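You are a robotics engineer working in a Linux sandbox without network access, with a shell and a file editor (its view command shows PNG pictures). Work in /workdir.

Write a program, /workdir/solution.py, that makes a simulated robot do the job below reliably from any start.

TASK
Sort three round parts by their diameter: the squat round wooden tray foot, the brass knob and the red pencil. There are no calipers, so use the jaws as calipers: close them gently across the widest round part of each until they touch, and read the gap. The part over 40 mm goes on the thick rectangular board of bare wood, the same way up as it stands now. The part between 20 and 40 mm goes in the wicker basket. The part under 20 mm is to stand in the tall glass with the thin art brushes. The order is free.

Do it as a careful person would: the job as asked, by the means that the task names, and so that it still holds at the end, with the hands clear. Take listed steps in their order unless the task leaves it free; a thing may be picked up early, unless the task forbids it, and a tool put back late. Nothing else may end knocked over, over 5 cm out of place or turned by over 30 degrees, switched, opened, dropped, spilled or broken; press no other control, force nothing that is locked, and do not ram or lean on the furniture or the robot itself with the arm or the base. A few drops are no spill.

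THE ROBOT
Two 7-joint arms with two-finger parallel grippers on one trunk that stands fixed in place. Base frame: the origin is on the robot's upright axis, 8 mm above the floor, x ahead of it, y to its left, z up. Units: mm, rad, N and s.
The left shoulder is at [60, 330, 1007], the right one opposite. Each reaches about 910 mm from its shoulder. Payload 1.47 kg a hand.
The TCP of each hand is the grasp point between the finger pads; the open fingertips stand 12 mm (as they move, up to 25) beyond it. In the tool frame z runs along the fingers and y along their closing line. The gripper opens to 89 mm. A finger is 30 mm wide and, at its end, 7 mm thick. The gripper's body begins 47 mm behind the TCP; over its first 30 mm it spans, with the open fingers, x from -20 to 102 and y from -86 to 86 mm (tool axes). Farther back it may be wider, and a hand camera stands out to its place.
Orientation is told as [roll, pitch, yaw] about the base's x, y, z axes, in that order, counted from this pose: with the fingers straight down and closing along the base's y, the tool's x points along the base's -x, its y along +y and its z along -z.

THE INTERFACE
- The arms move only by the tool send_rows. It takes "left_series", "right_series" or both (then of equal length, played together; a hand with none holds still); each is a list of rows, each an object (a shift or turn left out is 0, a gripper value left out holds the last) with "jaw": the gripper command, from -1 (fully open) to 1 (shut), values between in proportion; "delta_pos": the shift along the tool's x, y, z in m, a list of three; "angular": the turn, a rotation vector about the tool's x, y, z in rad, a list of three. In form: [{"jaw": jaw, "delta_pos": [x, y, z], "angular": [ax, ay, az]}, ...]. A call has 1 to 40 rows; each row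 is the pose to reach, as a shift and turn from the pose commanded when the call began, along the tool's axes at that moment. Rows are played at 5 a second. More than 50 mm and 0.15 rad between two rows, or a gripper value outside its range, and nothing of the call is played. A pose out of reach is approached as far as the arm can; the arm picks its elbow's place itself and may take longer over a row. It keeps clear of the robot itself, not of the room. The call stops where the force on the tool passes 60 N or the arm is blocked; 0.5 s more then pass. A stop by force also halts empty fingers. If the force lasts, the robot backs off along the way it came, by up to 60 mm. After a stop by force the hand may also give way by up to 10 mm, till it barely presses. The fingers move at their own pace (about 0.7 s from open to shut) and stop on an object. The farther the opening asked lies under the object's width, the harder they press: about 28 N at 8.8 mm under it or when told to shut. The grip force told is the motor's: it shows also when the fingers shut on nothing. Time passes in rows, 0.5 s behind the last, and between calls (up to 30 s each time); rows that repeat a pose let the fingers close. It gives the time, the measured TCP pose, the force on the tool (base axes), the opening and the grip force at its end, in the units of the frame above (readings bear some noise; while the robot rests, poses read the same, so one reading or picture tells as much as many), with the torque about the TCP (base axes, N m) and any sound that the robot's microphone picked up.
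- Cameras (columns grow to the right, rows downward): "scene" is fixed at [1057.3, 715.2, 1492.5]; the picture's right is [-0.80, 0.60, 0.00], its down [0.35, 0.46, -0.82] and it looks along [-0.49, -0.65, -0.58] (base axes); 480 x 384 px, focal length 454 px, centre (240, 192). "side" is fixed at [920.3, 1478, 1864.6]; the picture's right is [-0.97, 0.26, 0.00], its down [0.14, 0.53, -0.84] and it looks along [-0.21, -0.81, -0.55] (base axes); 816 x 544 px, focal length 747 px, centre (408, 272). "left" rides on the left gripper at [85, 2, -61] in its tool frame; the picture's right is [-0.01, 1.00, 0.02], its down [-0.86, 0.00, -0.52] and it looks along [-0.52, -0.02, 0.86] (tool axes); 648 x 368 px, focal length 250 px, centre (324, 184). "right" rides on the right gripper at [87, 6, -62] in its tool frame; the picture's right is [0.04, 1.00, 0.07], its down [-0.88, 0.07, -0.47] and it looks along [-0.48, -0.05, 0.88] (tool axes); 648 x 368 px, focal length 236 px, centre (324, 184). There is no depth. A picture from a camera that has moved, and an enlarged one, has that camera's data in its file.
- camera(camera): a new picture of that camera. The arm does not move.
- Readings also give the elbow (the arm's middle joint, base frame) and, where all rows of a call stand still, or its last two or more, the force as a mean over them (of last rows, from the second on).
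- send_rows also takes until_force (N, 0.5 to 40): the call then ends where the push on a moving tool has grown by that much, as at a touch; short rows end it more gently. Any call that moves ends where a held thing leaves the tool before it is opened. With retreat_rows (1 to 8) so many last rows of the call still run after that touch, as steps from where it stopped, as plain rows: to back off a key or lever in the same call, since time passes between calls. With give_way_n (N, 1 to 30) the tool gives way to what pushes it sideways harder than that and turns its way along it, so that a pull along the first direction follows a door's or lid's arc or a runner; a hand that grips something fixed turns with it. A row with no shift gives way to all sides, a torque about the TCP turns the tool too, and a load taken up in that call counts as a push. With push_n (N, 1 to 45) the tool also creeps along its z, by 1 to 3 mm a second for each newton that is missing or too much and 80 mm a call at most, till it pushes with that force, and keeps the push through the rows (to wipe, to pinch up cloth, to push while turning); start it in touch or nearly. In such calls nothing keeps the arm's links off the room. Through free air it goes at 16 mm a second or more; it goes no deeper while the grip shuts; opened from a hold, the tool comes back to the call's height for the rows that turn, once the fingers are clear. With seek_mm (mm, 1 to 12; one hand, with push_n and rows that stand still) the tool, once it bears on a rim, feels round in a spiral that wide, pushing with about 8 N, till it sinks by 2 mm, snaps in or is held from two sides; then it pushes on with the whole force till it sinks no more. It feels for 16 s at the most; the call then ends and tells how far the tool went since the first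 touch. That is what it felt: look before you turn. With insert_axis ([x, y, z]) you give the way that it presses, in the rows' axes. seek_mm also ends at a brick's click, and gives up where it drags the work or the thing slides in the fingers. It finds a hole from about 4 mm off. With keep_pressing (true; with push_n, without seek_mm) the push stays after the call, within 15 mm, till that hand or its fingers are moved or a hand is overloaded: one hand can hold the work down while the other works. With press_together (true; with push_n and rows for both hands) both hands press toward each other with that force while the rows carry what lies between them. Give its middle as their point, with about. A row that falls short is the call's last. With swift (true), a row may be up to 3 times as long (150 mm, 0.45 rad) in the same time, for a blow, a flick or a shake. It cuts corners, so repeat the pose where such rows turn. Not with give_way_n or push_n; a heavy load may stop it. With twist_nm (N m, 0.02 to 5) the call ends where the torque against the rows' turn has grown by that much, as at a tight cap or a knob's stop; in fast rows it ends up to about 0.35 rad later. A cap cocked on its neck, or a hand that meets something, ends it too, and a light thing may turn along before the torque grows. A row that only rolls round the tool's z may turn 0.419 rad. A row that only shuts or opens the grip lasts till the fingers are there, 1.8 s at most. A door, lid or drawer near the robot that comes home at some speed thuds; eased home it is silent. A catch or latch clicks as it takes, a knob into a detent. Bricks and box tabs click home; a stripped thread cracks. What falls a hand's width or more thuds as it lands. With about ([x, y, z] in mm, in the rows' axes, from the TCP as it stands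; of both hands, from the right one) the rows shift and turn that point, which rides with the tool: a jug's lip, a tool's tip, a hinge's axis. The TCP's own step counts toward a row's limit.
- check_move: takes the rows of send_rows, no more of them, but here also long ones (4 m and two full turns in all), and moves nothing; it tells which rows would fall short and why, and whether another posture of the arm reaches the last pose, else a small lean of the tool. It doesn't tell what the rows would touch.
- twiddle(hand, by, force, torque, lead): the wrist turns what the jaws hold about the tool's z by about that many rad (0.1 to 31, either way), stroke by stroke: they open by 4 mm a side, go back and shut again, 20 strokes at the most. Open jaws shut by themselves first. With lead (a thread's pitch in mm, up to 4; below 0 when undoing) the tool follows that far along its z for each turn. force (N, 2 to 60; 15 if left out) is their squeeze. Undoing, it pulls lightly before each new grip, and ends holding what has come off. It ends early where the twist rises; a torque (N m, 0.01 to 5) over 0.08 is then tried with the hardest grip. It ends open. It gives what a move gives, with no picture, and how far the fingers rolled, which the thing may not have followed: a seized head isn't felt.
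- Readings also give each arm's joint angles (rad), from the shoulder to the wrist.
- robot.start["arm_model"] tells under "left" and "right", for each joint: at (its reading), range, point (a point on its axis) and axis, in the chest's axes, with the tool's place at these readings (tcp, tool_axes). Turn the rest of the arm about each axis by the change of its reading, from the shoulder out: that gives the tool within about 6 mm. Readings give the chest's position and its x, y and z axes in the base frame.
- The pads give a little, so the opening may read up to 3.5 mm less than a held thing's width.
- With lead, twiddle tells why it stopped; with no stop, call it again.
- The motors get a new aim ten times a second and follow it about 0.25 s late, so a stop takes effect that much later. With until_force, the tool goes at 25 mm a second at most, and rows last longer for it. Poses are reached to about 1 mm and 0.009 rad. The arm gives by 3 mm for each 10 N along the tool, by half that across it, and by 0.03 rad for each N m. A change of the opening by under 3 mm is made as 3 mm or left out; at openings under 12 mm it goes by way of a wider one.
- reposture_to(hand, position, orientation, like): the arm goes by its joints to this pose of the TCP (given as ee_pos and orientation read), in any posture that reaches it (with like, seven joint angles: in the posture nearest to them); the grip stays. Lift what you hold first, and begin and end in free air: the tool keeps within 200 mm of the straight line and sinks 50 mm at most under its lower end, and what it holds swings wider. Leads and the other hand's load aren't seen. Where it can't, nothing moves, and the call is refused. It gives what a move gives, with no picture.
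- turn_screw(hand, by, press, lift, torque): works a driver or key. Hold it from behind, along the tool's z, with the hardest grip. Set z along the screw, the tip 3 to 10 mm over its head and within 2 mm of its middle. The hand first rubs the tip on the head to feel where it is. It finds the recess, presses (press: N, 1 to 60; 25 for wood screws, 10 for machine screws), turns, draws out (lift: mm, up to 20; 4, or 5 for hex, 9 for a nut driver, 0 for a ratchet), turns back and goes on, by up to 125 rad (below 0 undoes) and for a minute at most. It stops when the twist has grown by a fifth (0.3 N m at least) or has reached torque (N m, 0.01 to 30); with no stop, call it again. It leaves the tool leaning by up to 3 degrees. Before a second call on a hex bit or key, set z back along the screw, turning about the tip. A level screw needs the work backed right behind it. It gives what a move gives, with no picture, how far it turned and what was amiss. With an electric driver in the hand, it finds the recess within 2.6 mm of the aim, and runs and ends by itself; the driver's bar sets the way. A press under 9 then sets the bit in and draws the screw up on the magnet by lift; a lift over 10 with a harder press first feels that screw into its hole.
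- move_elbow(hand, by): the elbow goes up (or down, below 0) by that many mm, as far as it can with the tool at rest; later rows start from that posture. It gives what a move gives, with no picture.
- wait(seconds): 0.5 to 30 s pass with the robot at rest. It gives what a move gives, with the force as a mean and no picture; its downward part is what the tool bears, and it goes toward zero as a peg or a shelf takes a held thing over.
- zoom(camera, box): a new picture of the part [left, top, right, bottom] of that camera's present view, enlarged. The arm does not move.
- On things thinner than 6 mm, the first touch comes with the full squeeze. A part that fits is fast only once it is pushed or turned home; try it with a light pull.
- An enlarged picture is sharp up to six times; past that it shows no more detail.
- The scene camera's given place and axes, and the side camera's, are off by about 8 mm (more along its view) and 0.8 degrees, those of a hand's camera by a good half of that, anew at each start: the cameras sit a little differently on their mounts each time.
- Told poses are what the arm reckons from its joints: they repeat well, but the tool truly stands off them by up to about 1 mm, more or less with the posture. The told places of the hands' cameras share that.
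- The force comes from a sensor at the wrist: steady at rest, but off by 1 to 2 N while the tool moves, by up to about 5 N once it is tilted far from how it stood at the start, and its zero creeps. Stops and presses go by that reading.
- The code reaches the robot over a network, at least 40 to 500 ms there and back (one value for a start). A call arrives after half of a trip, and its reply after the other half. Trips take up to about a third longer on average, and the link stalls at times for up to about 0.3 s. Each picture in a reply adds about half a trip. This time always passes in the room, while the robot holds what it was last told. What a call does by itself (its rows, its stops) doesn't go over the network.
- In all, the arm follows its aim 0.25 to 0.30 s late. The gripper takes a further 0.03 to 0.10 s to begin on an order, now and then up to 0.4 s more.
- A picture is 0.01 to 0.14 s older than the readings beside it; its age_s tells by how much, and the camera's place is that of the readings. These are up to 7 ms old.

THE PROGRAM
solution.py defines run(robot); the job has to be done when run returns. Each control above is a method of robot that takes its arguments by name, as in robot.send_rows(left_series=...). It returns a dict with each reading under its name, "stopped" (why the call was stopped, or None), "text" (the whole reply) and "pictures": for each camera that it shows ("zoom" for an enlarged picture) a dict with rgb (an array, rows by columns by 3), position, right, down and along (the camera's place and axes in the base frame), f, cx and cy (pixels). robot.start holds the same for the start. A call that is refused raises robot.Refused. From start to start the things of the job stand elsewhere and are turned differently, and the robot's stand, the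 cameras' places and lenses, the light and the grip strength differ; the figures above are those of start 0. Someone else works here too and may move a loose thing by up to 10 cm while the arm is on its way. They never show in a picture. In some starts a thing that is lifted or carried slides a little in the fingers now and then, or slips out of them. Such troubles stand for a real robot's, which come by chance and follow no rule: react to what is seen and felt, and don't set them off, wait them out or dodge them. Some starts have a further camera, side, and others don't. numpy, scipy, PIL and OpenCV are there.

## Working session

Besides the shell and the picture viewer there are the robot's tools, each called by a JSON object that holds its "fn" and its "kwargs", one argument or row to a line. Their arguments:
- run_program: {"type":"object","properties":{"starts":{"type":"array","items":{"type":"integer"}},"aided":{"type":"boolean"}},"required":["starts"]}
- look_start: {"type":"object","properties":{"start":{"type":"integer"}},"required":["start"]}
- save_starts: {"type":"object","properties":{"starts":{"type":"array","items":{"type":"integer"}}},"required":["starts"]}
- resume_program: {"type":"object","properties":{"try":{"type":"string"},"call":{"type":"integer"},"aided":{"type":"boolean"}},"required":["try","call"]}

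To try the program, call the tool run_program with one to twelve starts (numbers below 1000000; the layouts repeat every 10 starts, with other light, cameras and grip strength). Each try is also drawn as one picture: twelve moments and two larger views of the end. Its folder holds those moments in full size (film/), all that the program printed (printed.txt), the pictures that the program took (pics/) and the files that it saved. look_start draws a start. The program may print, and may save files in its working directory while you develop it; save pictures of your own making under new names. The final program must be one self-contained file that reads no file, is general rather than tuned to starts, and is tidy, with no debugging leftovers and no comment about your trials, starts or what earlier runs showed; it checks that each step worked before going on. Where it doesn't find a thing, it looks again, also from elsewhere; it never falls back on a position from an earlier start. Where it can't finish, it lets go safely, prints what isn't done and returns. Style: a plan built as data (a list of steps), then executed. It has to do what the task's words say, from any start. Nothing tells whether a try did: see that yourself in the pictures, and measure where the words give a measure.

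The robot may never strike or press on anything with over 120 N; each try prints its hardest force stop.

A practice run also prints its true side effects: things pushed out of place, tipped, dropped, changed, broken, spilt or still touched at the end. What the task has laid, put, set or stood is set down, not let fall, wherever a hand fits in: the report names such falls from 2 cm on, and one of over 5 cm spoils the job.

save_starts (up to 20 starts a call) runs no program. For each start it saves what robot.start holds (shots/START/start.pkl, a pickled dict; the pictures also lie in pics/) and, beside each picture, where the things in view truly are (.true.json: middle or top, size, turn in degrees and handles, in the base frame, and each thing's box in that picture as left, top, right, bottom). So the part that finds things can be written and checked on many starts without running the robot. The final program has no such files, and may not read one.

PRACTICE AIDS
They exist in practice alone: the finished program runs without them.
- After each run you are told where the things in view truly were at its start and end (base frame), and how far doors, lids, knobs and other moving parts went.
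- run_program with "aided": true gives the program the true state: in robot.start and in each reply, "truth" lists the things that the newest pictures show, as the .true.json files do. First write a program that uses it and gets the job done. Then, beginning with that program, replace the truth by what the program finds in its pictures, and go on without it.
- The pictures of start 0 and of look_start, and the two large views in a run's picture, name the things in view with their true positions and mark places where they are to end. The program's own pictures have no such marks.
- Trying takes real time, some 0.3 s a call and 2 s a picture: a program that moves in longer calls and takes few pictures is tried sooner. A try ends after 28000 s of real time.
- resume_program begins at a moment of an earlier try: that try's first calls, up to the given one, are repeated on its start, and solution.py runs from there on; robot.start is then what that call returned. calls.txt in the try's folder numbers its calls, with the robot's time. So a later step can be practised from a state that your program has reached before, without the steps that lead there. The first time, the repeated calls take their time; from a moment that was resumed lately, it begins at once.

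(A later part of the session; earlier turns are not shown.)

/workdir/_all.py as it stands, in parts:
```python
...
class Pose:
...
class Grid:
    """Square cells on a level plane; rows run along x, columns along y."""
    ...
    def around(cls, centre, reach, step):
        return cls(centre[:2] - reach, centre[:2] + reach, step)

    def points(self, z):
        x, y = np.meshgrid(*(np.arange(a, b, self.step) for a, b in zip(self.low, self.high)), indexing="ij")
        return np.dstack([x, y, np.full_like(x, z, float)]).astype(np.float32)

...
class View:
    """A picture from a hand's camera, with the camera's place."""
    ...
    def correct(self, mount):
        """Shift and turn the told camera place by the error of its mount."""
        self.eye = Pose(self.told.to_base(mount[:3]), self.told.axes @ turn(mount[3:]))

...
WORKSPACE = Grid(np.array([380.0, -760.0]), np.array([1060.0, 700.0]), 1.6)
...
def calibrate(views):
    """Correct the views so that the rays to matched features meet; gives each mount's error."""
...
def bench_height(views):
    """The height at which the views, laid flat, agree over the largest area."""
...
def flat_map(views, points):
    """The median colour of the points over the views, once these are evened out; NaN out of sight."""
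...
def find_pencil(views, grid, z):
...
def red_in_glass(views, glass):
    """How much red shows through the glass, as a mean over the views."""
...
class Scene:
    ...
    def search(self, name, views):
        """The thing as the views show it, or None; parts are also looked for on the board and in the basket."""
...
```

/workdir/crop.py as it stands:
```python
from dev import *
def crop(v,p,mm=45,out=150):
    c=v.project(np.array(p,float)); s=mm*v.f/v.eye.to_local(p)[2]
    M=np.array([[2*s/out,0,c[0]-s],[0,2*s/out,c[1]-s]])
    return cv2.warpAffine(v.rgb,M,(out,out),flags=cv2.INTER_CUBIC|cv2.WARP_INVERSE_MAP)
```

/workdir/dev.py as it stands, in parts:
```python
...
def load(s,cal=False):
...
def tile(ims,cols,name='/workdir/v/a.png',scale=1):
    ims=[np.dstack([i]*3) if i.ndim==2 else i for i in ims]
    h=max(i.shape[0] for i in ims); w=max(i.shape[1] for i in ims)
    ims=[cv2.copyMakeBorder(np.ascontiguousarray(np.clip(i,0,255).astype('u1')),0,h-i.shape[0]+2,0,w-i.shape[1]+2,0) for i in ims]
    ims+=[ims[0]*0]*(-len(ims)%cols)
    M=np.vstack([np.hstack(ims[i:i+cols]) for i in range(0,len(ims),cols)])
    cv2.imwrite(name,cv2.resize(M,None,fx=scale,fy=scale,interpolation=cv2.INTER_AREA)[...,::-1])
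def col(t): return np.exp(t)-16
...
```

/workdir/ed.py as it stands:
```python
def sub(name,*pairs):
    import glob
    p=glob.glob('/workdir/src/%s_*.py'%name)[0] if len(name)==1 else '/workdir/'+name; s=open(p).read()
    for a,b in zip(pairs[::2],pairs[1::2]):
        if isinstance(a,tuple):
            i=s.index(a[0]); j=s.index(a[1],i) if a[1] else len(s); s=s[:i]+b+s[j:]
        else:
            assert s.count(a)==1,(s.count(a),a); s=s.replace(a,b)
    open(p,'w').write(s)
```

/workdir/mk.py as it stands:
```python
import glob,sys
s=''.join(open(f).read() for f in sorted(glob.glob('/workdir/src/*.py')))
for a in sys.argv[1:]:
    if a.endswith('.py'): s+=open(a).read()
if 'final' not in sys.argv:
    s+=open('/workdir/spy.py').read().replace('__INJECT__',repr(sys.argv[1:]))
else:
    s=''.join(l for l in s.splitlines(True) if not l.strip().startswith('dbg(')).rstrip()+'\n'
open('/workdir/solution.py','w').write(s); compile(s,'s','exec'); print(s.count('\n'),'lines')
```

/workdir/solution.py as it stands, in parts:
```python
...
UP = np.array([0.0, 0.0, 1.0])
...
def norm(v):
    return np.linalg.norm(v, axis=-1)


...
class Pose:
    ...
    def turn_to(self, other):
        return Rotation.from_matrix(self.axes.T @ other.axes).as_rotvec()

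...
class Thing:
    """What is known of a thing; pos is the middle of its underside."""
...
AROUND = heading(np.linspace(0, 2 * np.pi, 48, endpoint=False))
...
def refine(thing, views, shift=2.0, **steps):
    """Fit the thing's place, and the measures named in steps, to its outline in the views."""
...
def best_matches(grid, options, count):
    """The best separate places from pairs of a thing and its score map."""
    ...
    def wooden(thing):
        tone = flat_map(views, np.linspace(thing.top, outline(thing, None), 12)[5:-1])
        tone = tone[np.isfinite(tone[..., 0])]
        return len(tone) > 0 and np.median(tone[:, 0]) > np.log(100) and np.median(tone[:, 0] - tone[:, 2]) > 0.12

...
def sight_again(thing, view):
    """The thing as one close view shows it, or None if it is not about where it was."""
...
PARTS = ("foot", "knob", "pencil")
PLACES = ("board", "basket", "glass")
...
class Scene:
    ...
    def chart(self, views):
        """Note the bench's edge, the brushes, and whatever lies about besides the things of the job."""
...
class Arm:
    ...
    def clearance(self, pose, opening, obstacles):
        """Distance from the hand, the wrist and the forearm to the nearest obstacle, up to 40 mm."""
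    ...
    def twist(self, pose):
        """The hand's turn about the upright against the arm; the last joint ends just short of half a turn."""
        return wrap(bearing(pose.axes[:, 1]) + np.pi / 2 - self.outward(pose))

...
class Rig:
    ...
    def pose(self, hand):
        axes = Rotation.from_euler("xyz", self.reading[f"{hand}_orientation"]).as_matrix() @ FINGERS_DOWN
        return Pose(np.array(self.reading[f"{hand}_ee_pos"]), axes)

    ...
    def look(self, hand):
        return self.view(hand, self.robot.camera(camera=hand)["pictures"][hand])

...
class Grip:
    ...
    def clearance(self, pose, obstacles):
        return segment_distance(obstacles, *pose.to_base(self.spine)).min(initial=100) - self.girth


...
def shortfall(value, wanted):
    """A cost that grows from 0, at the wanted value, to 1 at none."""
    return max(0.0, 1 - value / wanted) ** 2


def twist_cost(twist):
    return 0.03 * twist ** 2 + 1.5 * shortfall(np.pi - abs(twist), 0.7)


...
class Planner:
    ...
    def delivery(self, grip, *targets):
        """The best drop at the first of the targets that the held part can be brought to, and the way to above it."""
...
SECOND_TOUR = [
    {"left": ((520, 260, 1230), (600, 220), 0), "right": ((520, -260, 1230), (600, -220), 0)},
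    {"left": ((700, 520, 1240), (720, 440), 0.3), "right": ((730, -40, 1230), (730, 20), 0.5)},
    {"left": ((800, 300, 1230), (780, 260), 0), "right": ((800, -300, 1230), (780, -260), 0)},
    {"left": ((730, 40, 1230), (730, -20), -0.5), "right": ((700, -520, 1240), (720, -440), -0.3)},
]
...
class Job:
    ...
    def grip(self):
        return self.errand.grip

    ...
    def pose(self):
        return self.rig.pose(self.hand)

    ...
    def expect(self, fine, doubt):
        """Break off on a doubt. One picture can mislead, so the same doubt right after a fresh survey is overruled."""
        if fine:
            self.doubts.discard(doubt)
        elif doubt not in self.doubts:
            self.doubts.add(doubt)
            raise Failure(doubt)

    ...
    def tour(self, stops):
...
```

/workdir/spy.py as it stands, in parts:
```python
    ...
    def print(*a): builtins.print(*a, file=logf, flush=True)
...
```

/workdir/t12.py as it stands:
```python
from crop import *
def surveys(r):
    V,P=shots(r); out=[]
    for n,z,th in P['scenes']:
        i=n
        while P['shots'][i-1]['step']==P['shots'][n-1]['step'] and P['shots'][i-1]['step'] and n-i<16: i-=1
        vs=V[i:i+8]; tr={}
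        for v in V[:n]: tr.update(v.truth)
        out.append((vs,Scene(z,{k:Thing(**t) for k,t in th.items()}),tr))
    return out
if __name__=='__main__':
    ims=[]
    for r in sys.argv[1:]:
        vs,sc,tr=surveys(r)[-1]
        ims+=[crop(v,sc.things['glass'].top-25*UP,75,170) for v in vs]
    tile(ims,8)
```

```bash
cd /workdir && cat > t22.py <<'EOF'
from t12 import *
for r in sorted(d.split('/')[-1] for pat in sys.argv[1:] for d in glob.glob('runs/'+pat)):
    S=surveys(r); vs,sc,tr=S[-1]
    reds=[red_in_glass(v,s.things['glass']) for v,s,_ in S if 'glass' in s.things]
    p=sc.search('pencil',vs)
    print(r,p and (p.pos.round(),round(float(p.score),2)),'true scores min %.2f'%min(s.things['pencil'].score for _,s,_ in S if 'pencil' in s.things and s.things['pencil'].length),np.array(reds[1:])/reds[:-1],flush=True)
EOF
export OMP_NUM_THREADS=1; (python t22.py '009_*' '011_start4[0-5]' > /tmp/a.txt 2>&1 &  python t22.py '013_*' '011_start4[6-9]' > /tmp/b.txt 2>&1; wait); cat /tmp/a.txt /tmp/b.txt
```

```text
009_start30 None true scores min 0.56 [0.94 1.01 1.63]
009_start31 None true scores min 0.54 [1.02 1.01 0.98 1.02 1.36]
009_start32 None true scores min 0.41 [0.97 1.03 1.5 ]
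009_start33 None true scores min 0.30 [1.02 1.01 1.48]
009_start34 (array([542., 169., 796.]), 0.56) true scores min 0.44 [1.   1.   1.   1.   0.98 1.01 0.99 1.   0.99]
009_start35 None true scores min 0.52 [1.02 1.01 0.98 1.37]
009_start36 None true scores min 0.55 [1.02 0.98 1.4  1.  ]
009_start37 None true scores min 0.42 [0.99 1.02 1.   0.98 1.32]
009_start38 None true scores min 0.54 [0.99 1.01 1.68 1.02]
009_start39 None true scores min 0.59 [0.99 1.   1.49]
011_start40 None true scores min 0.44 [1.02 1.01 0.99 1.55]
011_start41 None true scores min 0.52 [0.99 1.01 1.47]
011_start42 None true scores min 0.45 [1.01 1.   1.44]
011_start43 None true scores min 0.43 [1.   1.01 1.55]
011_start44 None true scores min 0.45 [0.99 1.   1.77 0.96 1.03 0.98 0.99 1.02 0.98]
011_start45 None true scores min 0.45 [1.02 0.98 1.81]
011_start46 None true scores min 0.42 [1.   1.02 1.72 0.99 0.99]
011_start47 None true scores min 0.53 [1.01 1.02 1.02 1.33]
011_start48 None true scores min 0.59 [1.03 1.   1.68]
011_start49 None true scores min 0.44 [1.   1.   1.52]
013_start50 None true scores min 0.47 [1.01 1.02 1.42 1.03]
013_start51 None true scores min 0.42 [0.99 1.02 1.32]
013_start52 None true scores min 0.46 [0.99 1.   1.36]
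013_start53 None true scores min 0.38 [0.98 1.01 1.3 ]
013_start54 None true scores min 0.49 [1.01 1.01 0.98 1.01 1.25]
013_start55 None true scores min 0.63 [0.98 1.03 1.47]
013_start56 None true scores min 0.55 [0.98 0.98 1.04 0.98 1.56]
013_start57 None true scores min 0.51 [1.01 0.99 0.99 1.49]
013_start58 None true scores min 0.50 [1.05 0.97 1.51 0.95]
013_start59 None true scores min 0.51 [0.99 1.   1.48 0.99]
```

```bash
cd /workdir && python - <<'EOF'
from ed import sub
sub('e',('    def complete(','    def chart('),'''    def missing(self):
        return [name for name in PLACES + PARTS if name not in self.things]

    def complete(self, views):
        """Add those of the missing things that the views show."""
        for name in self.missing():
            if thing := self.search(name, views):
                self.things[name] = thing

    def look_into_glass(self, views):
        """A pencil that lies nowhere stands in the glass if more red shows there than the brushes account for."""
        if glass := self.things.get("glass"):
            red = red_in_glass(views, glass)
            self.red_of_brushes = min(self.red_of_brushes, red)
            if "pencil" not in self.things and red > 1.16 * self.red_of_brushes:
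                self.things["pencil"] = Thing("pencil", glass.top, glass.radius + 5, 50)

''',
'''    return np.maximum(abs(offset @ thing.axis) - thing.length / 2, abs(offset @ np.cross(UP, thing.axis)) - thing.radius)
''','''    along, across = abs(offset @ thing.axis), abs(offset @ np.cross(UP, thing.axis))
    return np.maximum(along - thing.length / 2, across - thing.radius)
''',
'''            rooms = np.minimum(nearest.query(lines[..., :2])[0].min(1), [min(map(self.inset, line)) for line in lines]) - part.radius
''','''            insets = [min(map(self.inset, line)) for line in lines]
            rooms = np.minimum(nearest.query(lines[..., :2])[0].min(1), insets) - part.radius
''')
sub('h','''        scene.complete(views, PLACES)
        scene.look_into_glass(views)
        if scene.complete(views):
            more = self.tour(SECOND_TOUR)
            if scene.complete(more):
                scene.complete(views + more)
        scene.look_into_glass(views)
''','''        scene.complete(views)
        scene.look_into_glass(views)
        if scene.missing():
            more = self.tour(SECOND_TOUR)
            scene.complete(more)
            scene.complete(views + more)
            scene.look_into_glass(views)
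''',
'''            self.expect(sight_again(target, self.rig.look(self.hand)), f"the {target.name} is not to be seen where it was")
''','''            self.expect(sight_again(target, self.rig.look(self.hand)),
                        f"the {target.name} is not to be seen where it was")
''',
'''            drop, way = self.planner.delivery(self.grip, *sorted(spots, key=lambda spot: norm(spot.pos - self.pose.pos)))
''','''            spots.sort(key=lambda spot: norm(spot.pos - self.pose.pos))
            drop, way = self.planner.delivery(self.grip, *spots)
''',
''']


# Elbow up''',''']

# Elbow up''')
sub('c',('        index = np.array([(best.queryIdx','        index = index[abs'),'''        matches = cv2.BFMatcher().knnMatch(codes_a, codes_b, 2)
        index = np.array([(best.queryIdx, best.trainIdx) for best, second in matches
                          if best.distance < 0.75 * second.distance], int).reshape(-1, 2)
''')
sub('d','''    found = (refine(t, views, radius=2, length=4, yaw=0.02, height=2) for t in best_matches(grid, options, 3) if wooden(t))
''','''    found = (refine(thing, views, radius=2, length=4, yaw=0.02, height=2)
             for thing in best_matches(grid, options, 3) if wooden(thing))
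''',
'''        return Thing("pencil", z * UP, 4, 8, yaw=yaw), cv2.filter2D(ridges, -1, core / core.sum() - flanks / flanks.sum())
''','''        scores = cv2.filter2D(ridges, -1, core / core.sum() - flanks / flanks.sum())
        return Thing("pencil", z * UP, 4, 8, yaw=yaw), scores
''',
'''        fresh = max((refine(replace(thing, pos=thing.pos + off), [view], radius=1) for off in 3 * AROUND[::16]), key=lambda t: t.score)
''','''        fits = (refine(replace(thing, pos=thing.pos + off), [view], radius=1) for off in 3 * AROUND[::16])
        fresh = max(fits, key=lambda fit: fit.score)
''')
sub('f','''    lengths = np.cumsum([max(norm(b.pos - a.pos) / shift, norm(a.turn_to(b)) / angle) for a, b in itertools.pairwise(poses)])
''','''    lengths = np.cumsum([max(norm(b.pos - a.pos) / shift, norm(a.turn_to(b)) / angle)
                         for a, b in itertools.pairwise(poses)])
''')
sub('g','''        return self.hand == other.hand and norm(self.pose.pos - other.pose.pos) < 30 and norm(self.pose.turn_to(other.pose)) < 0.6
''','''        return (self.hand == other.hand and norm(self.pose.pos - other.pose.pos) < 30
                and norm(self.pose.turn_to(other.pose)) < 0.6)
''',
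'''    for tilt, azimuth in itertools.product(np.radians([-24, -12, 0, 12, 22, 32, 42, 55]), np.radians(np.arange(0, 360, 15))):
''','''    tilts, azimuths = np.radians([-24, -12, 0, 12, 22, 32, 42, 55]), np.radians(np.arange(0, 360, 15))
    for tilt, azimuth in itertools.product(tilts, azimuths):
''',
('                yield replace(drop, short=short, cost=','\n\nclass Planner'),'''                twist = arm.twist(drop.pose)
                cost = (3 * shortfall(room, 10) + 0.5 * (short / 15) ** 2 + shortfall(reach, 50)
                        + twist_cost(twist) + 0.08 * abs(twist - arm.twist(grip.pose)))
                yield replace(drop, short=short, cost=cost)
''')
EOF
python t20.py 1 3 && python mk.py final && awk 'length>120{print FNR": "length": "$0}' solution.py
```

```text
1 fo>boa r c0.8 t32 | kn>bas r c0.4 t22 | pe>ben l c0.4 t40 | pe>gla l c1.1 t50 short11
2 fo>boa l c0.2 t22 | kn>bas r c0.8 t12 | pe>gla l c0.9 t50 short11
1465 lines
1108: 126:             near = [min(arm.clearance(pose, opening, group), grip.clearance(pose, group) if grip else 40) for group in groups]
```

```bash
cd /workdir && python - <<'EOF'
from ed import sub
sub('g','''grip.clearance(pose, group) if grip else 40) for group in groups]
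''','''grip.clearance(pose, group) if grip else 40)
                    for group in groups]
''')
EOF
python mk.py final && md5sum solution.py
```

```text
1466 lines
9a68b4c81421ab281d8e992876c6d2d4  solution.py
```

{"fn": "run_program", "kwargs": {
  "starts": [1060,2161,3262,4363,5464,6565,7666,8767,9868,10969],
  "aided": false
}}

```text
start 1060: the program ran to its end; ended at 335 s after 171 calls; force stops 0; side effects: none; picture: runs/015_start1060/film.png
truly, at the start (base frame, mm): wooden tray foot middle [629.0, 223.0, 795.0], turned -133.0 degrees; sample board middle [802.0, 234.0, 791.0], turned -86.0 degrees; spare drawer knob middle [560.0, 122.0, 796.0], turned -33.0 degrees; wicker basket middle [708.0, -203.0, 830.0], turned -176.0 degrees; pencil middle [547.0, 388.0, 786.0], turned 94.0 degrees; tall glass middle [669.0, 144.0, 853.0], turned -107.0 degrees
truly, at the end (base frame, mm): wooden tray foot middle [802.0, 236.0, 813.0], turned -144.0 degrees; sample board middle [802.0, 234.0, 791.0], turned -86.0 degrees; spare drawer knob middle [708.0, -202.0, 804.0], turned -63.0 degrees; wicker basket middle [708.0, -203.0, 830.0], turned -176.0 degrees; pencil middle [660.0, 157.0, 876.0], turned -79.0 degrees; tall glass middle [669.0, 144.0, 853.0], turned -107.0 degrees
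The foot gauges 45.2 mm, so it goes to the board.
The foot is now at the board.
The knob gauges 28.9 mm, so it goes to the basket.
The knob is now at the basket.
The pencil gauges 7.2 mm, so it goes to the glass.
The pencil is now at the glass.
All three parts are sorted.

start 2161: the program ran to its end; ended at 816 s after 414 calls; force stops 0; side effects: none; picture: runs/015_start2161/film.png
truly, at the start (base frame, mm): wooden tray foot middle [552.0, 27.0, 810.0], turned -101.0 degrees; sample board middle [799.0, 21.0, 806.0], turned -96.0 degrees; spare drawer knob middle [577.0, 86.0, 811.0], turned -139.0 degrees; wicker basket middle [611.0, -417.0, 846.0], turned -88.0 degrees; pencil middle [706.0, 141.0, 801.0], turned -85.0 degrees; tall glass middle [602.0, -166.0, 876.0], turned 145.0 degrees; art brush middle [580.0, -171.0, 930.0], turned -165.0 degrees; art brush middle [581.0, -159.0, 930.0], turned 163.0 degrees; art brush middle [591.0, -186.0, 930.0], turned -116.0 degrees; art brush middle [604.0, -186.0, 928.0], turned -121.0 degrees
truly, at the end (base frame, mm): wooden tray foot middle [799.0, 20.0, 828.0], turned -106.0 degrees; sample board middle [799.0, 21.0, 806.0], turned -96.0 degrees; spare drawer knob middle [613.0, -416.0, 818.0], turned 175.0 degrees; wicker basket middle [611.0, -417.0, 846.0], turned -88.0 degrees; pencil middle [616.0, -89.0, 801.0], turned 0.0 degrees; tall glass middle [602.0, -165.0, 876.0], turned 145.0 degrees
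Trouble at step 'gauge': the jaws met nothing
The foot is now at the bench.
The knob gauges 32.4 mm, so it goes to the basket.
The knob is now at the basket.
The pencil gauges 8.1 mm, so it goes to the glass.
Trouble at step 'lift': stopped in row 5 (left hand): the held thing left the tool; the commanded pose is now the measured one
The pencil is now at the bench.
The foot gauges 45.6 mm, so it goes to the board.
The foot is now at the board.
Trouble at step 'carry': stopped in row 13 (left hand): the held thing left the tool; the commanded pose is now the measured one
The pencil is now at the bench.
Trouble at step 'carry': stopped in row 11 (left hand): the held thing left the tool; the commanded pose is now the measured one
The pencil is not to be seen.
Trouble at step 'approach': the pencil is nowhere to be seen
The pencil is not to be seen.
Trouble at step 'approach': the pencil is nowhere to be seen
The pencil is not to be seen.
Trouble at step 'approach': the pencil is nowhere to be seen
The pencil is now at the bench.
Trouble at step 'set_down': stopped in row 14 (left hand): the force on the tool changed by as much as was asked; the commanded pose now lies on the row's line, as far along as the tool got
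The pencil is now at the bench.
Trouble at step 'straddle': the pencil is not to be seen where it was
The pencil is now at the bench.
Not done: sorting the pencil.

start 3262: the program ran to its end; ended at 356 s after 158 calls; force stops 0; side effects: none; picture: runs/015_start3262/film.png
truly, at the start (base frame, mm): wooden tray foot middle [516.0, -83.0, 804.0], turned -105.0 degrees; sample board middle [762.0, 69.0, 800.0], turned -94.0 degrees; spare drawer knob middle [523.0, 74.0, 805.0], turned -40.0 degrees; wicker basket middle [580.0, -378.0, 838.0], turned -82.0 degrees; pencil middle [725.0, 226.0, 795.0], turned -1.0 degrees; tall glass middle [642.0, 107.0, 871.0], turned -68.0 degrees; art brush middle [651.0, 126.0, 924.0], turned 26.0 degrees; art brush middle [662.0, 119.0, 926.0], turned 30.0 degrees; art brush middle [656.0, 90.0, 926.0], turned -50.0 degrees; art brush middle [664.0, 100.0, 926.0], turned -18.0 degrees
truly, at the end (base frame, mm): wooden tray foot middle [762.0, 69.0, 822.0], turned -93.0 degrees; sample board middle [762.0, 69.0, 800.0], turned -94.0 degrees; spare drawer knob middle [581.0, -379.0, 812.0], turned -55.0 degrees; wicker basket middle [580.0, -378.0, 838.0], turned -82.0 degrees; pencil middle [640.0, 99.0, 893.0], turned 137.0 degrees; tall glass middle [642.0, 107.0, 871.0], turned -68.0 degrees
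The foot gauges 45.5 mm, so it goes to the board.
The foot is now at the board.
The knob gauges 29.7 mm, so it goes to the basket.
The knob is now at the basket.
The pencil gauges 7.9 mm, so it goes to the glass.
The pencil is now at the glass.
All three parts are sorted.

start 4363: the program ran to its end; ended at 349 s after 156 calls; force stops 0; side effects: none; picture: runs/015_start4363/film.png
truly, at the start (base frame, mm): wooden tray foot middle [558.0, 94.0, 797.0], turned 29.0 degrees; sample board middle [780.0, 102.0, 793.0], turned -89.0 degrees; spare drawer knob middle [642.0, 29.0, 798.0], turned -165.0 degrees; wicker basket middle [677.0, -346.0, 827.0], turned 87.0 degrees; pencil middle [540.0, 326.0, 788.0], turned 109.0 degrees; tall glass middle [659.0, 145.0, 860.0], turned -43.0 degrees; art brush middle [659.0, 165.0, 910.0], turned 51.0 degrees; art brush middle [672.0, 163.0, 912.0], turned 55.0 degrees; art brush middle [678.0, 136.0, 912.0], turned -24.0 degrees; art brush middle [681.0, 148.0, 912.0], turned 8.0 degrees
truly, at the end (base frame, mm): wooden tray foot middle [781.0, 101.0, 815.0], turned 90.0 degrees; sample board middle [780.0, 102.0, 793.0], turned -89.0 degrees; spare drawer knob middle [675.0, -347.0, 805.0], turned 164.0 degrees; wicker basket middle [677.0, -346.0, 827.0], turned 87.0 degrees; pencil middle [650.0, 143.0, 885.0], turned 134.0 degrees; tall glass middle [659.0, 145.0, 860.0], turned -43.0 degrees
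The foot gauges 45.6 mm, so it goes to the board.
The foot is now at the board.
The knob gauges 30.5 mm, so it goes to the basket.
The knob is now at the basket.
The pencil gauges 7.6 mm, so it goes to the glass.
The pencil is now at the glass.
All three parts are sorted.

start 5464: the program ran to its end; ended at 330 s after 158 calls; force stops 0; side effects: none; picture: runs/015_start5464/film.png
truly, at the start (base frame, mm): wooden tray foot middle [543.0, 33.0, 809.0], turned 151.0 degrees; sample board middle [768.0, 221.0, 805.0], turned -84.0 degrees; spare drawer knob middle [570.0, 199.0, 809.0], turned 160.0 degrees; wicker basket middle [695.0, -365.0, 842.0], turned -48.0 degrees; pencil middle [566.0, 325.0, 800.0], turned -14.0 degrees; tall glass middle [652.0, -47.0, 871.0], turned -180.0 degrees; art brush middle [632.0, -54.0, 923.0], turned -161.0 degrees; art brush middle [638.0, -64.0, 923.0], turned -130.0 degrees; art brush middle [655.0, -69.0, 923.0], turned -83.0 degrees; art brush middle [666.0, -62.0, 921.0], turned -86.0 degrees
truly, at the end (base frame, mm): wooden tray foot middle [767.0, 222.0, 827.0], turned 157.0 degrees; sample board middle [768.0, 221.0, 805.0], turned -84.0 degrees; spare drawer knob middle [696.0, -364.0, 816.0], turned 115.0 degrees; wicker basket middle [695.0, -365.0, 842.0], turned -48.0 degrees; pencil middle [648.0, -48.0, 895.0], turned 57.0 degrees; tall glass middle [652.0, -47.0, 871.0], turned -180.0 degrees; ink pad middle [796.0, 454.0, 804.0], turned -126.0 degrees
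The foot gauges 45.6 mm, so it goes to the board.
The foot is now at the board.
The knob gauges 31.2 mm, so it goes to the basket.
The knob is now at the basket.
The pencil gauges 7.6 mm, so it goes to the glass.
The pencil is now at the glass.
All three parts are sorted.

start 6565: the program ran to its end; ended at 356 s after 163 calls; force stops 0; side effects: none; picture: runs/015_start6565/film.png
truly, at the start (base frame, mm): wooden tray foot middle [526.0, 41.0, 802.0], turned 6.0 degrees; sample board middle [774.0, 79.0, 798.0], turned -91.0 degrees; spare drawer knob middle [531.0, 141.0, 802.0], turned -166.0 degrees; wicker basket middle [660.0, -320.0, 833.0], turned -91.0 degrees; pencil middle [606.0, 303.0, 793.0], turned 26.0 degrees; tall glass middle [555.0, -105.0, 864.0], turned 174.0 degrees; art brush middle [534.0, -109.0, 915.0], turned -168.0 degrees; art brush middle [539.0, -120.0, 915.0], turned -136.0 degrees; art brush middle [556.0, -127.0, 915.0], turned -88.0 degrees; art brush middle [567.0, -121.0, 913.0], turned -91.0 degrees
truly, at the end (base frame, mm): wooden tray foot middle [745.0, 92.0, 821.0], turned 24.0 degrees; sample board middle [774.0, 79.0, 798.0], turned -91.0 degrees; spare drawer knob middle [659.0, -319.0, 809.0], turned 149.0 degrees; wicker basket middle [660.0, -320.0, 833.0], turned -91.0 degrees; pencil middle [559.0, -85.0, 889.0], turned -89.0 degrees; tall glass middle [555.0, -105.0, 864.0], turned 174.0 degrees
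The foot gauges 45.6 mm, so it goes to the board.
Trouble at step 'carry': stopped in row 13 (left hand): the held thing left the tool; the commanded pose is now the measured one
The foot is now at the board.
The knob gauges 29.1 mm, so it goes to the basket.
The knob is now at the basket.
The pencil gauges 7.5 mm, so it goes to the glass.
The pencil is now at the glass.
All three parts are sorted.

start 7666: the program ran to its end; ended at 475 s after 236 calls; force stops 0; side effects: none; picture: runs/015_start7666/film.png
truly, at the start (base frame, mm): wooden tray foot middle [595.0, 184.0, 800.0], turned 168.0 degrees; sample board middle [828.0, 89.0, 796.0], turned -96.0 degrees; spare drawer knob middle [676.0, 88.0, 800.0], turned 67.0 degrees; wicker basket middle [642.0, -465.0, 836.0], turned 2.0 degrees; pencil middle [758.0, 355.0, 791.0], turned -168.0 degrees; tall glass middle [577.0, 56.0, 865.0], turned -96.0 degrees; art brush middle [581.0, 34.0, 918.0], turned -78.0 degrees; art brush middle [592.0, 39.0, 918.0], turned -46.0 degrees; art brush middle [600.0, 56.0, 918.0], turned 2.0 degrees; art brush middle [593.0, 68.0, 916.0], turned -2.0 degrees
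truly, at the end (base frame, mm): wooden tray foot middle [827.0, 89.0, 818.0], turned -169.0 degrees; sample board middle [828.0, 89.0, 796.0], turned -96.0 degrees; spare drawer knob middle [644.0, -467.0, 808.0], turned 67.0 degrees; wicker basket middle [642.0, -465.0, 836.0], turned 2.0 degrees; pencil middle [567.0, 60.0, 891.0], turned 19.0 degrees; tall glass middle [577.0, 56.0, 865.0], turned -96.0 degrees
Trouble at step 'gauge': the jaws met nothing
The foot is now at the bench.
The knob gauges 30.3 mm, so it goes to the basket.
The knob is now at the bench.
The pencil gauges 8.1 mm, so it goes to the glass.
The pencil is now at the glass.
The foot gauges 45.3 mm, so it goes to the board.
The foot is now at the board.
The knob is now at the basket.
All three parts are sorted.

start 8767: the program ran to its end; ended at 429 s after 195 calls; force stops 0; side effects: none; picture: runs/015_start8767/film.png
truly, at the start (base frame, mm): wooden tray foot middle [615.0, 126.0, 793.0], turned -170.0 degrees; sample board middle [761.0, 178.0, 789.0], turned -89.0 degrees; spare drawer knob middle [524.0, 197.0, 795.0], turned -98.0 degrees; wicker basket middle [672.0, -302.0, 823.0], turned -174.0 degrees; pencil middle [659.0, 300.0, 784.0], turned 82.0 degrees; tall glass middle [651.0, -7.0, 857.0], turned 74.0 degrees; art brush middle [633.0, -16.0, 907.0], turned 168.0 degrees; art brush middle [629.0, -4.0, 909.0], turned 171.0 degrees; art brush middle [639.0, 11.0, 909.0], turned 124.0 degrees; art brush middle [651.0, 14.0, 909.0], turned 93.0 degrees
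truly, at the end (base frame, mm): wooden tray foot middle [760.0, 179.0, 811.0], turned -168.0 degrees; sample board middle [761.0, 178.0, 789.0], turned -89.0 degrees; spare drawer knob middle [675.0, -302.0, 801.0], turned -143.0 degrees; wicker basket middle [672.0, -302.0, 823.0], turned -174.0 degrees; pencil middle [650.0, -15.0, 877.0], turned 26.0 degrees; tall glass middle [651.0, -7.0, 857.0], turned 74.0 degrees
The foot gauges 45.3 mm, so it goes to the board.
The foot is now at the board.
The knob gauges 31.5 mm, so it goes to the basket.
The knob is now at the basket.
The pencil gauges 7.5 mm, so it goes to the glass.
The pencil is now at the bench.
The pencil is now at the glass.
All three parts are sorted.

start 9868: the program ran to its end; ended at 450 s after 202 calls; force stops 0; side effects: none; picture: runs/015_start9868/film.png
truly, at the start (base frame, mm): wooden tray foot middle [656.0, 49.0, 796.0], turned 103.0 degrees; sample board middle [795.0, 236.0, 792.0], turned 83.0 degrees; spare drawer knob middle [569.0, 182.0, 796.0], turned -57.0 degrees; wicker basket middle [727.0, -367.0, 827.0], turned 91.0 degrees; pencil middle [615.0, 253.0, 787.0], turned -10.0 degrees; tall glass middle [579.0, -40.0, 863.0], turned 70.0 degrees; art brush middle [560.0, -48.0, 917.0], turned 164.0 degrees; art brush middle [556.0, -35.0, 918.0], turned 168.0 degrees; art brush middle [567.0, -20.0, 918.0], turned 121.0 degrees; art brush middle [580.0, -17.0, 919.0], turned 89.0 degrees
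truly, at the end (base frame, mm): wooden tray foot middle [793.0, 236.0, 814.0], turned 126.0 degrees; sample board middle [795.0, 236.0, 792.0], turned 83.0 degrees; spare drawer knob middle [730.0, -368.0, 803.0], turned -102.0 degrees; wicker basket middle [727.0, -367.0, 827.0], turned 91.0 degrees; pencil middle [574.0, -54.0, 888.0], turned 38.0 degrees; tall glass middle [579.0, -40.0, 863.0], turned 70.0 degrees
The foot gauges 45.7 mm, so it goes to the board.
The foot is now at the board.
Trouble at step 'gauge': the jaws met nothing
The knob is now at the bench.
The pencil gauges 8.3 mm, so it goes to the glass.
The pencil is now at the glass.
The knob gauges 29.5 mm, so it goes to the basket.
The knob is now at the basket.
All three parts are sorted.

start 10969: the program ran to its end; ended at 360 s after 185 calls; force stops 0; side effects: none; picture: runs/015_start10969/film.png
truly, at the start (base frame, mm): wooden tray foot middle [736.0, 50.0, 798.0], turned -84.0 degrees; sample board middle [838.0, 36.0, 794.0], turned -97.0 degrees; spare drawer knob middle [669.0, 143.0, 799.0], turned -151.0 degrees; wicker basket middle [634.0, -461.0, 830.0], turned -21.0 degrees; pencil middle [688.0, 265.0, 789.0], turned 0.0 degrees; tall glass middle [692.0, -97.0, 865.0], turned -161.0 degrees; art brush middle [674.0, -110.0, 920.0], turned -143.0 degrees; art brush middle [684.0, -118.0, 920.0], turned -111.0 degrees; art brush middle [703.0, -118.0, 920.0], turned -64.0 degrees; art brush middle [711.0, -107.0, 918.0], turned -67.0 degrees
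truly, at the end (base frame, mm): wooden tray foot middle [837.0, 38.0, 816.0], turned -78.0 degrees; sample board middle [838.0, 36.0, 794.0], turned -97.0 degrees; spare drawer knob middle [615.0, -500.0, 806.0], turned -104.0 degrees; wicker basket middle [634.0, -461.0, 830.0], turned -21.0 degrees; pencil middle [685.0, -96.0, 887.0], turned 40.0 degrees; tall glass middle [692.0, -97.0, 865.0], turned -161.0 degrees
Trouble at step 'straddle': stopped in row 19 (left hand): the force on the tool changed by as much as was asked; the commanded pose now lies on the row's line, as far along as the tool got
The foot is now at the bench.
The knob gauges 29.2 mm, so it goes to the basket.
Trouble at step 'carry': stopped in row 34 (right hand): the held thing left the tool; the commanded pose is now the measured one
The knob is now at the basket.
The pencil gauges 8.0 mm, so it goes to the glass.
The pencil is now at the glass.
The foot gauges 45.6 mm, so it goes to the board.
The foot is now at the board.
All three parts are sorted.
```

View /workdir/runs/015_start2161/film.png

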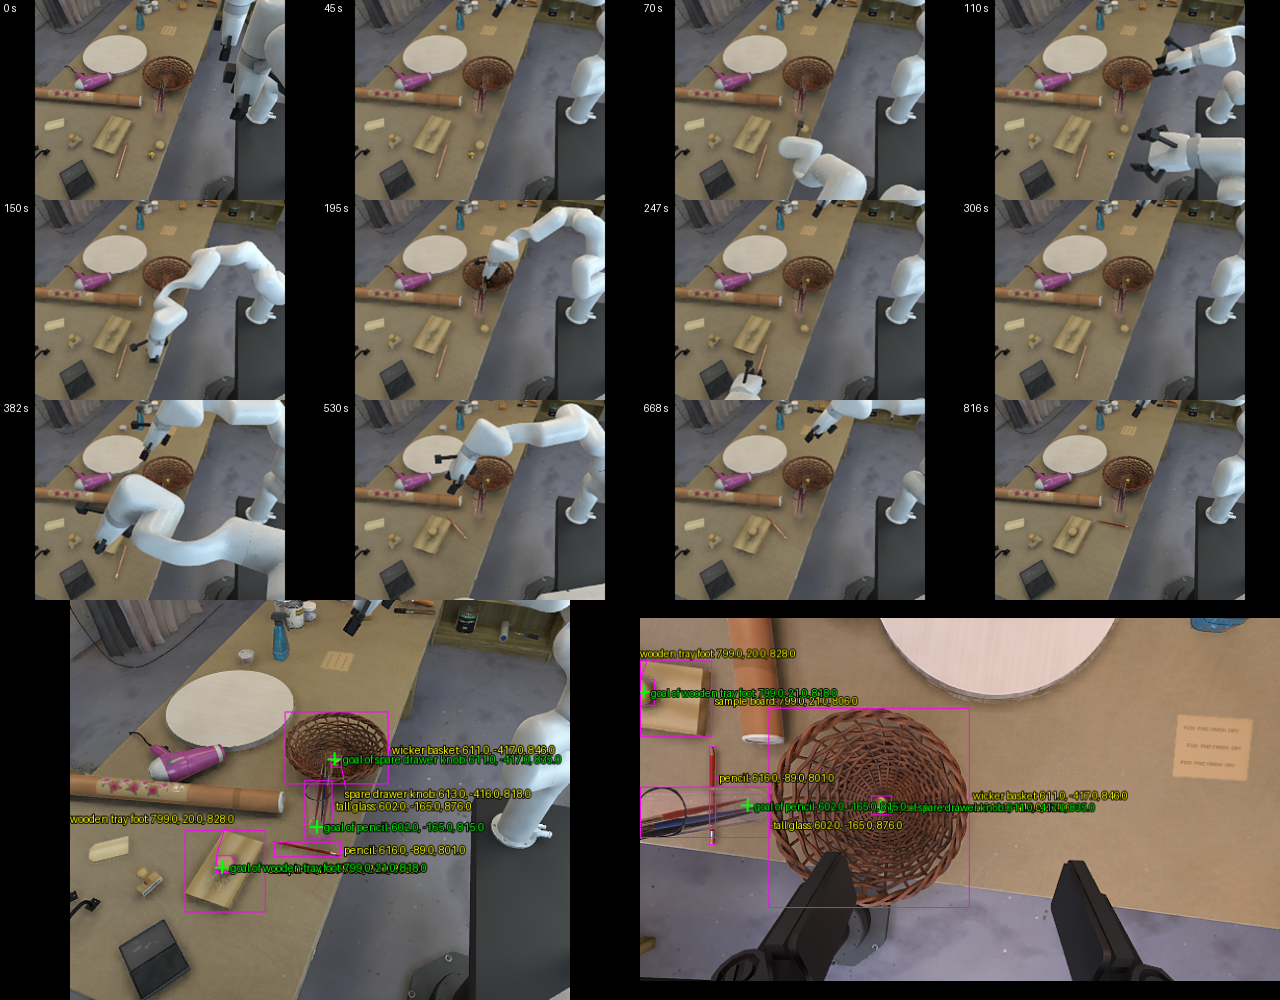

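```bash
cd /workdir && cp solution.py keep_final1.py && ls runs/015_start2161 runs/015_start2161/pics | head -20; ls runs/015_start2161/pics | wc -l; python mk.py
```

```text
runs/015_start2161:
calls.txt
film
film.png
pics
printed.txt
solution.py

runs/015_start2161/pics:
000_left.json
000_left.png
000_right.json
000_right.png
000_scene.json
000_scene.png
000_side.json
000_side.png
005_left.json
005_left.png
006_right.json
274
1552 lines
```

{"fn": "run_program", "kwargs": {
  "starts": [2161,6565],
  "aided": true
}}

```text
start 2161: the program ran to its end; ended at 384 s after 191 calls; force stops 0; side effects: none; picture: runs/016_start2161/film.png
truly, at the start (base frame, mm): wooden tray foot middle [552.0, 27.0, 810.0], turned -101.0 degrees; sample board middle [799.0, 21.0, 806.0], turned -96.0 degrees; spare drawer knob middle [577.0, 86.0, 811.0], turned -139.0 degrees; wicker basket middle [611.0, -417.0, 846.0], turned -88.0 degrees; pencil middle [706.0, 141.0, 801.0], turned -85.0 degrees; tall glass middle [602.0, -166.0, 876.0], turned 145.0 degrees; art brush middle [580.0, -171.0, 930.0], turned -165.0 degrees; art brush middle [581.0, -159.0, 930.0], turned 163.0 degrees; art brush middle [591.0, -186.0, 930.0], turned -116.0 degrees; art brush middle [604.0, -186.0, 928.0], turned -121.0 degrees
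truly, at the end (base frame, mm): wooden tray foot middle [798.0, 21.0, 828.0], turned -31.0 degrees; sample board middle [799.0, 21.0, 806.0], turned -96.0 degrees; spare drawer knob middle [614.0, -432.0, 818.0], turned -146.0 degrees; wicker basket middle [611.0, -417.0, 846.0], turned -88.0 degrees; pencil middle [591.0, -153.0, 901.0], turned -16.0 degrees; tall glass middle [602.0, -166.0, 876.0], turned 145.0 degrees
'carry': stopped in row 8 (right hand): the held thing left the tool
'set_down': stopped in row 31 (right hand): the held thing left the tool
All three parts are sorted.

start 6565: the program ran to its end; ended at 517 s after 232 calls; force stops 0; side effects: none; picture: runs/016_start6565/film.png
truly, at the start (base frame, mm): wooden tray foot middle [526.0, 41.0, 802.0], turned 6.0 degrees; sample board middle [774.0, 79.0, 798.0], turned -91.0 degrees; spare drawer knob middle [531.0, 141.0, 802.0], turned -166.0 degrees; wicker basket middle [660.0, -320.0, 833.0], turned -91.0 degrees; pencil middle [606.0, 303.0, 793.0], turned 26.0 degrees; tall glass middle [555.0, -105.0, 864.0], turned 174.0 degrees; art brush middle [534.0, -109.0, 915.0], turned -168.0 degrees; art brush middle [539.0, -120.0, 915.0], turned -136.0 degrees; art brush middle [556.0, -127.0, 915.0], turned -88.0 degrees; art brush middle [567.0, -121.0, 913.0], turned -91.0 degrees
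truly, at the end (base frame, mm): wooden tray foot middle [773.0, 82.0, 821.0], turned 20.0 degrees; sample board middle [774.0, 79.0, 798.0], turned -91.0 degrees; spare drawer knob middle [659.0, -319.0, 809.0], turned 152.0 degrees; wicker basket middle [660.0, -320.0, 833.0], turned -91.0 degrees; pencil middle [563.0, -87.0, 889.0], turned -130.0 degrees; tall glass middle [555.0, -105.0, 864.0], turned 174.0 degrees
'gauge': the jaws met nothing
'lift': stopped in row 5 (right hand): the held thing left the tool
All three parts are sorted.
```

```bash
cd /workdir && cat runs/015_start2161/pics/005_left.json; echo; python - <<'EOF'
import re,itertools
L=[l.split() for l in open('/workdir/runs/015_start2161/calls.txt') if l[0].isdigit()]
s=''
for l in L:
    c={'send_rows':'s','camera':'C','check_move':'k','reposture_to':'R','zoom':'Z'}[l[3]]
    s+=('\n%s@%s '%(l[0],l[1]) if c=='R' and s[-1:]!='R' else '')+c
print(s)
EOF
ls runs/015_start2161/pics | tail -3; cat crop.py
```

```text
{"position": [430.2, 220.6, 1260.4], "right": [0.0005, -0.9885, 0.1513], "down": [-0.8797, -0.0724, -0.4699], "along": [0.4754, -0.1328, -0.8696], "f": 248.2, "cx": 324.0, "cy": 184.0, "age_s": 0.022}

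1@3.8 RRsCCsCCsCCsCC
15@39.3 RRkkkssCssssssssssssssssssssssssssss
51@105.3 RRsCCsCCsCCsCC
65@129.7 RRkkkssCsssssssssssssssssskkksCssssss
102@208.1 RRsCCsCCsCCsCC
116@232.8 RRkssCssssssssssssss
136@277.8 RRsCCsCCsCCsCC
150@303.2 RRkkssCsssssssssssssssskkksCssssss
184@373.1 RRsCCsCCsCCsCC
198@398.0 RRkssCsssskkkkkkkkssss
220@438.9 RRsCCsCCsCCsCC
234@464.1 RRkkssCsssskssss
250@501.2 RRsCCsCCsCCsCCsCCsCCsCCsCC
276@541.3 RRRRsCCsCCsCCsCCsCCsCCsCCsCC
304@588.9 RRRRsCCsCCsCCsCCsCCsCCsCCsCC
332@636.0 RRRRsCCsCCsCCsCC
348@667.5 RRkkssCssssksCsCZssksssssss
375@734.0 RRsCCsCCsCCsCC
389@762.2 RRkkssCsss
399@785.5 RRsCCsCCsCCsCC
413@813.0 RR
458_left.png
459_right.json
459_right.png
from dev import *
def crop(v,p,mm=45,out=150):
    c=v.project(np.array(p,float)); s=mm*v.f/v.eye.to_local(p)[2]
    M=np.array([[2*s/out,0,c[0]-s],[0,2*s/out,c[1]-s]])
    return cv2.warpAffine(v.rgb,M,(out,out),flags=cv2.INTER_CUBIC|cv2.WARP_INVERSE_MAP)
```

```bash
cd /workdir && ls runs/015_start2161/pics/*.png | xargs -n1 basename | sed 's/.png//;s/_left/l/;s/_right/r/' | tr '\n' ' '
```

```text
000l 000r 000_scene 000_side 005l 006r 008l 009r 012l 013r 015l 016r 027l 068l 069r 071l 072r 074l 075r 078l 079r 089r 116r 128l 129r 131l 132r 134l 135r 138l 139r 146l 167l 168r 170l 171r 173l 174r 176l 177r 186l 209l 220l 221r 223l 224r 227l 228r 230l 231r 238l 259l 260r 262l 263r 265l 266r 269l 270r 278l 292l 293r 295l 296r 298l 299r 301l 302r 304l 305r 308l 309r 311l 312r 314l 315r 321l 322r 324l 325r 327l 328r 331l 332r 334l 335r 337l 338r 340l 341r 343l 344r 351l 352r 354l 355r 357l 358r 360l 361r 364l 365r 367l 368r 370l 371r 373l 374r 380l 381r 383l 384r 386l 387r 389l 390r 398l 405l 407r 408_zoom 423l 424r 427l 428r 430l 431r 433l 434r 441r 449l 450r 452l 453r 455l 456r 458l 459r 
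```

```bash
cd /workdir && cat > pics.py <<'EOF'
from crop import *
import json,os
def pics(run,hand_of_zoom='right'):
    """Views from a final-build run's pics folder (tool pose approximated from nominal mounts)."""
    NOM={'left':([85,2,-61],[-0.01,1,0.02],[-0.86,0,-0.52],[-0.52,-0.02,0.86]),'right':([86,3,-62],[0.0,1,0.0],[-0.87,0,-0.5],[-0.5,0,0.87])}
    V={}
    for f in sorted(glob.glob('/workdir/runs/%s/pics/*.json'%run)):
        n,c=os.path.basename(f)[:-5].split('_')
        if c in('scene','side'): continue
        h=last if c=='zoom' else c; last=h
        p=json.load(open(f)); p['rgb']=cv2.imread(f[:-4]+'png')[...,::-1].copy()
        A=np.c_[p['right'],p['down'],p['along']]@Rotation.from_matrix(np.array(NOM[h][1:]).T).as_matrix().T
        V[n+c[0]]=View(p,h,Pose(p['position']-A@NOM[h][0],A),88.7)
    K=list(V); m=calibrate([V[k] for k in K[:10]])
    for v in V.values(): v.correct(m[v.hand])
    return V,K,bench_height([V[k] for k in K[2:10]])
def tour(V,K,first,n=8): i=K.index(first); return [V[k] for k in K[i:i+n]]
EOF
cat > t23.py <<'EOF'
from pics import *
V,K,z=pics('015_start2161'); print(z)
ims=[]
for k in ('167l','259l','292l','304l','380l','423l'):
    vs=tour(V,K,k); g=Grid.around(np.array([660,50.]),230,1.2)
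    ims.append(col(np.nan_to_num(flat_map(vs,g.points(z+5)))))
    print(k,find_pencil(vs,WORKSPACE,z))
ims+=[cv2.resize(V[k].rgb,(384,218)) for k in ('398l','405l','408z','441r')]
tile(ims,3)
EOF
python t23.py
```

```text
797.0
167l Thing(name='pencil', pos=array([707.03, 145.03, 797.  ]), radius=4, height=8, length=np.float64(183.33333333333331), yaw=np.float64(-1.493727491492571), score=np.float32(0.45399043))
259l Thing(name='pencil', pos=array([640.69,  28.51, 797.  ]), radius=4, height=8, length=np.float64(183.33333333333331), yaw=np.float64(-0.8287261385361173), score=np.float32(0.5071012))
292l None
304l None
380l Thing(name='pencil', pos=array([696.47, -39.82, 797.  ]), radius=4, height=8, length=np.float64(191.02564102564102), yaw=np.float64(-0.5770876064896733), score=np.float32(0.17522874))
423l Thing(name='pencil', pos=array([617.53, -89.19, 797.  ]), radius=4, height=8, length=np.float64(183.33333333333331), yaw=np.float64(-0.003841135787967076), score=np.float32(0.48758188))
```

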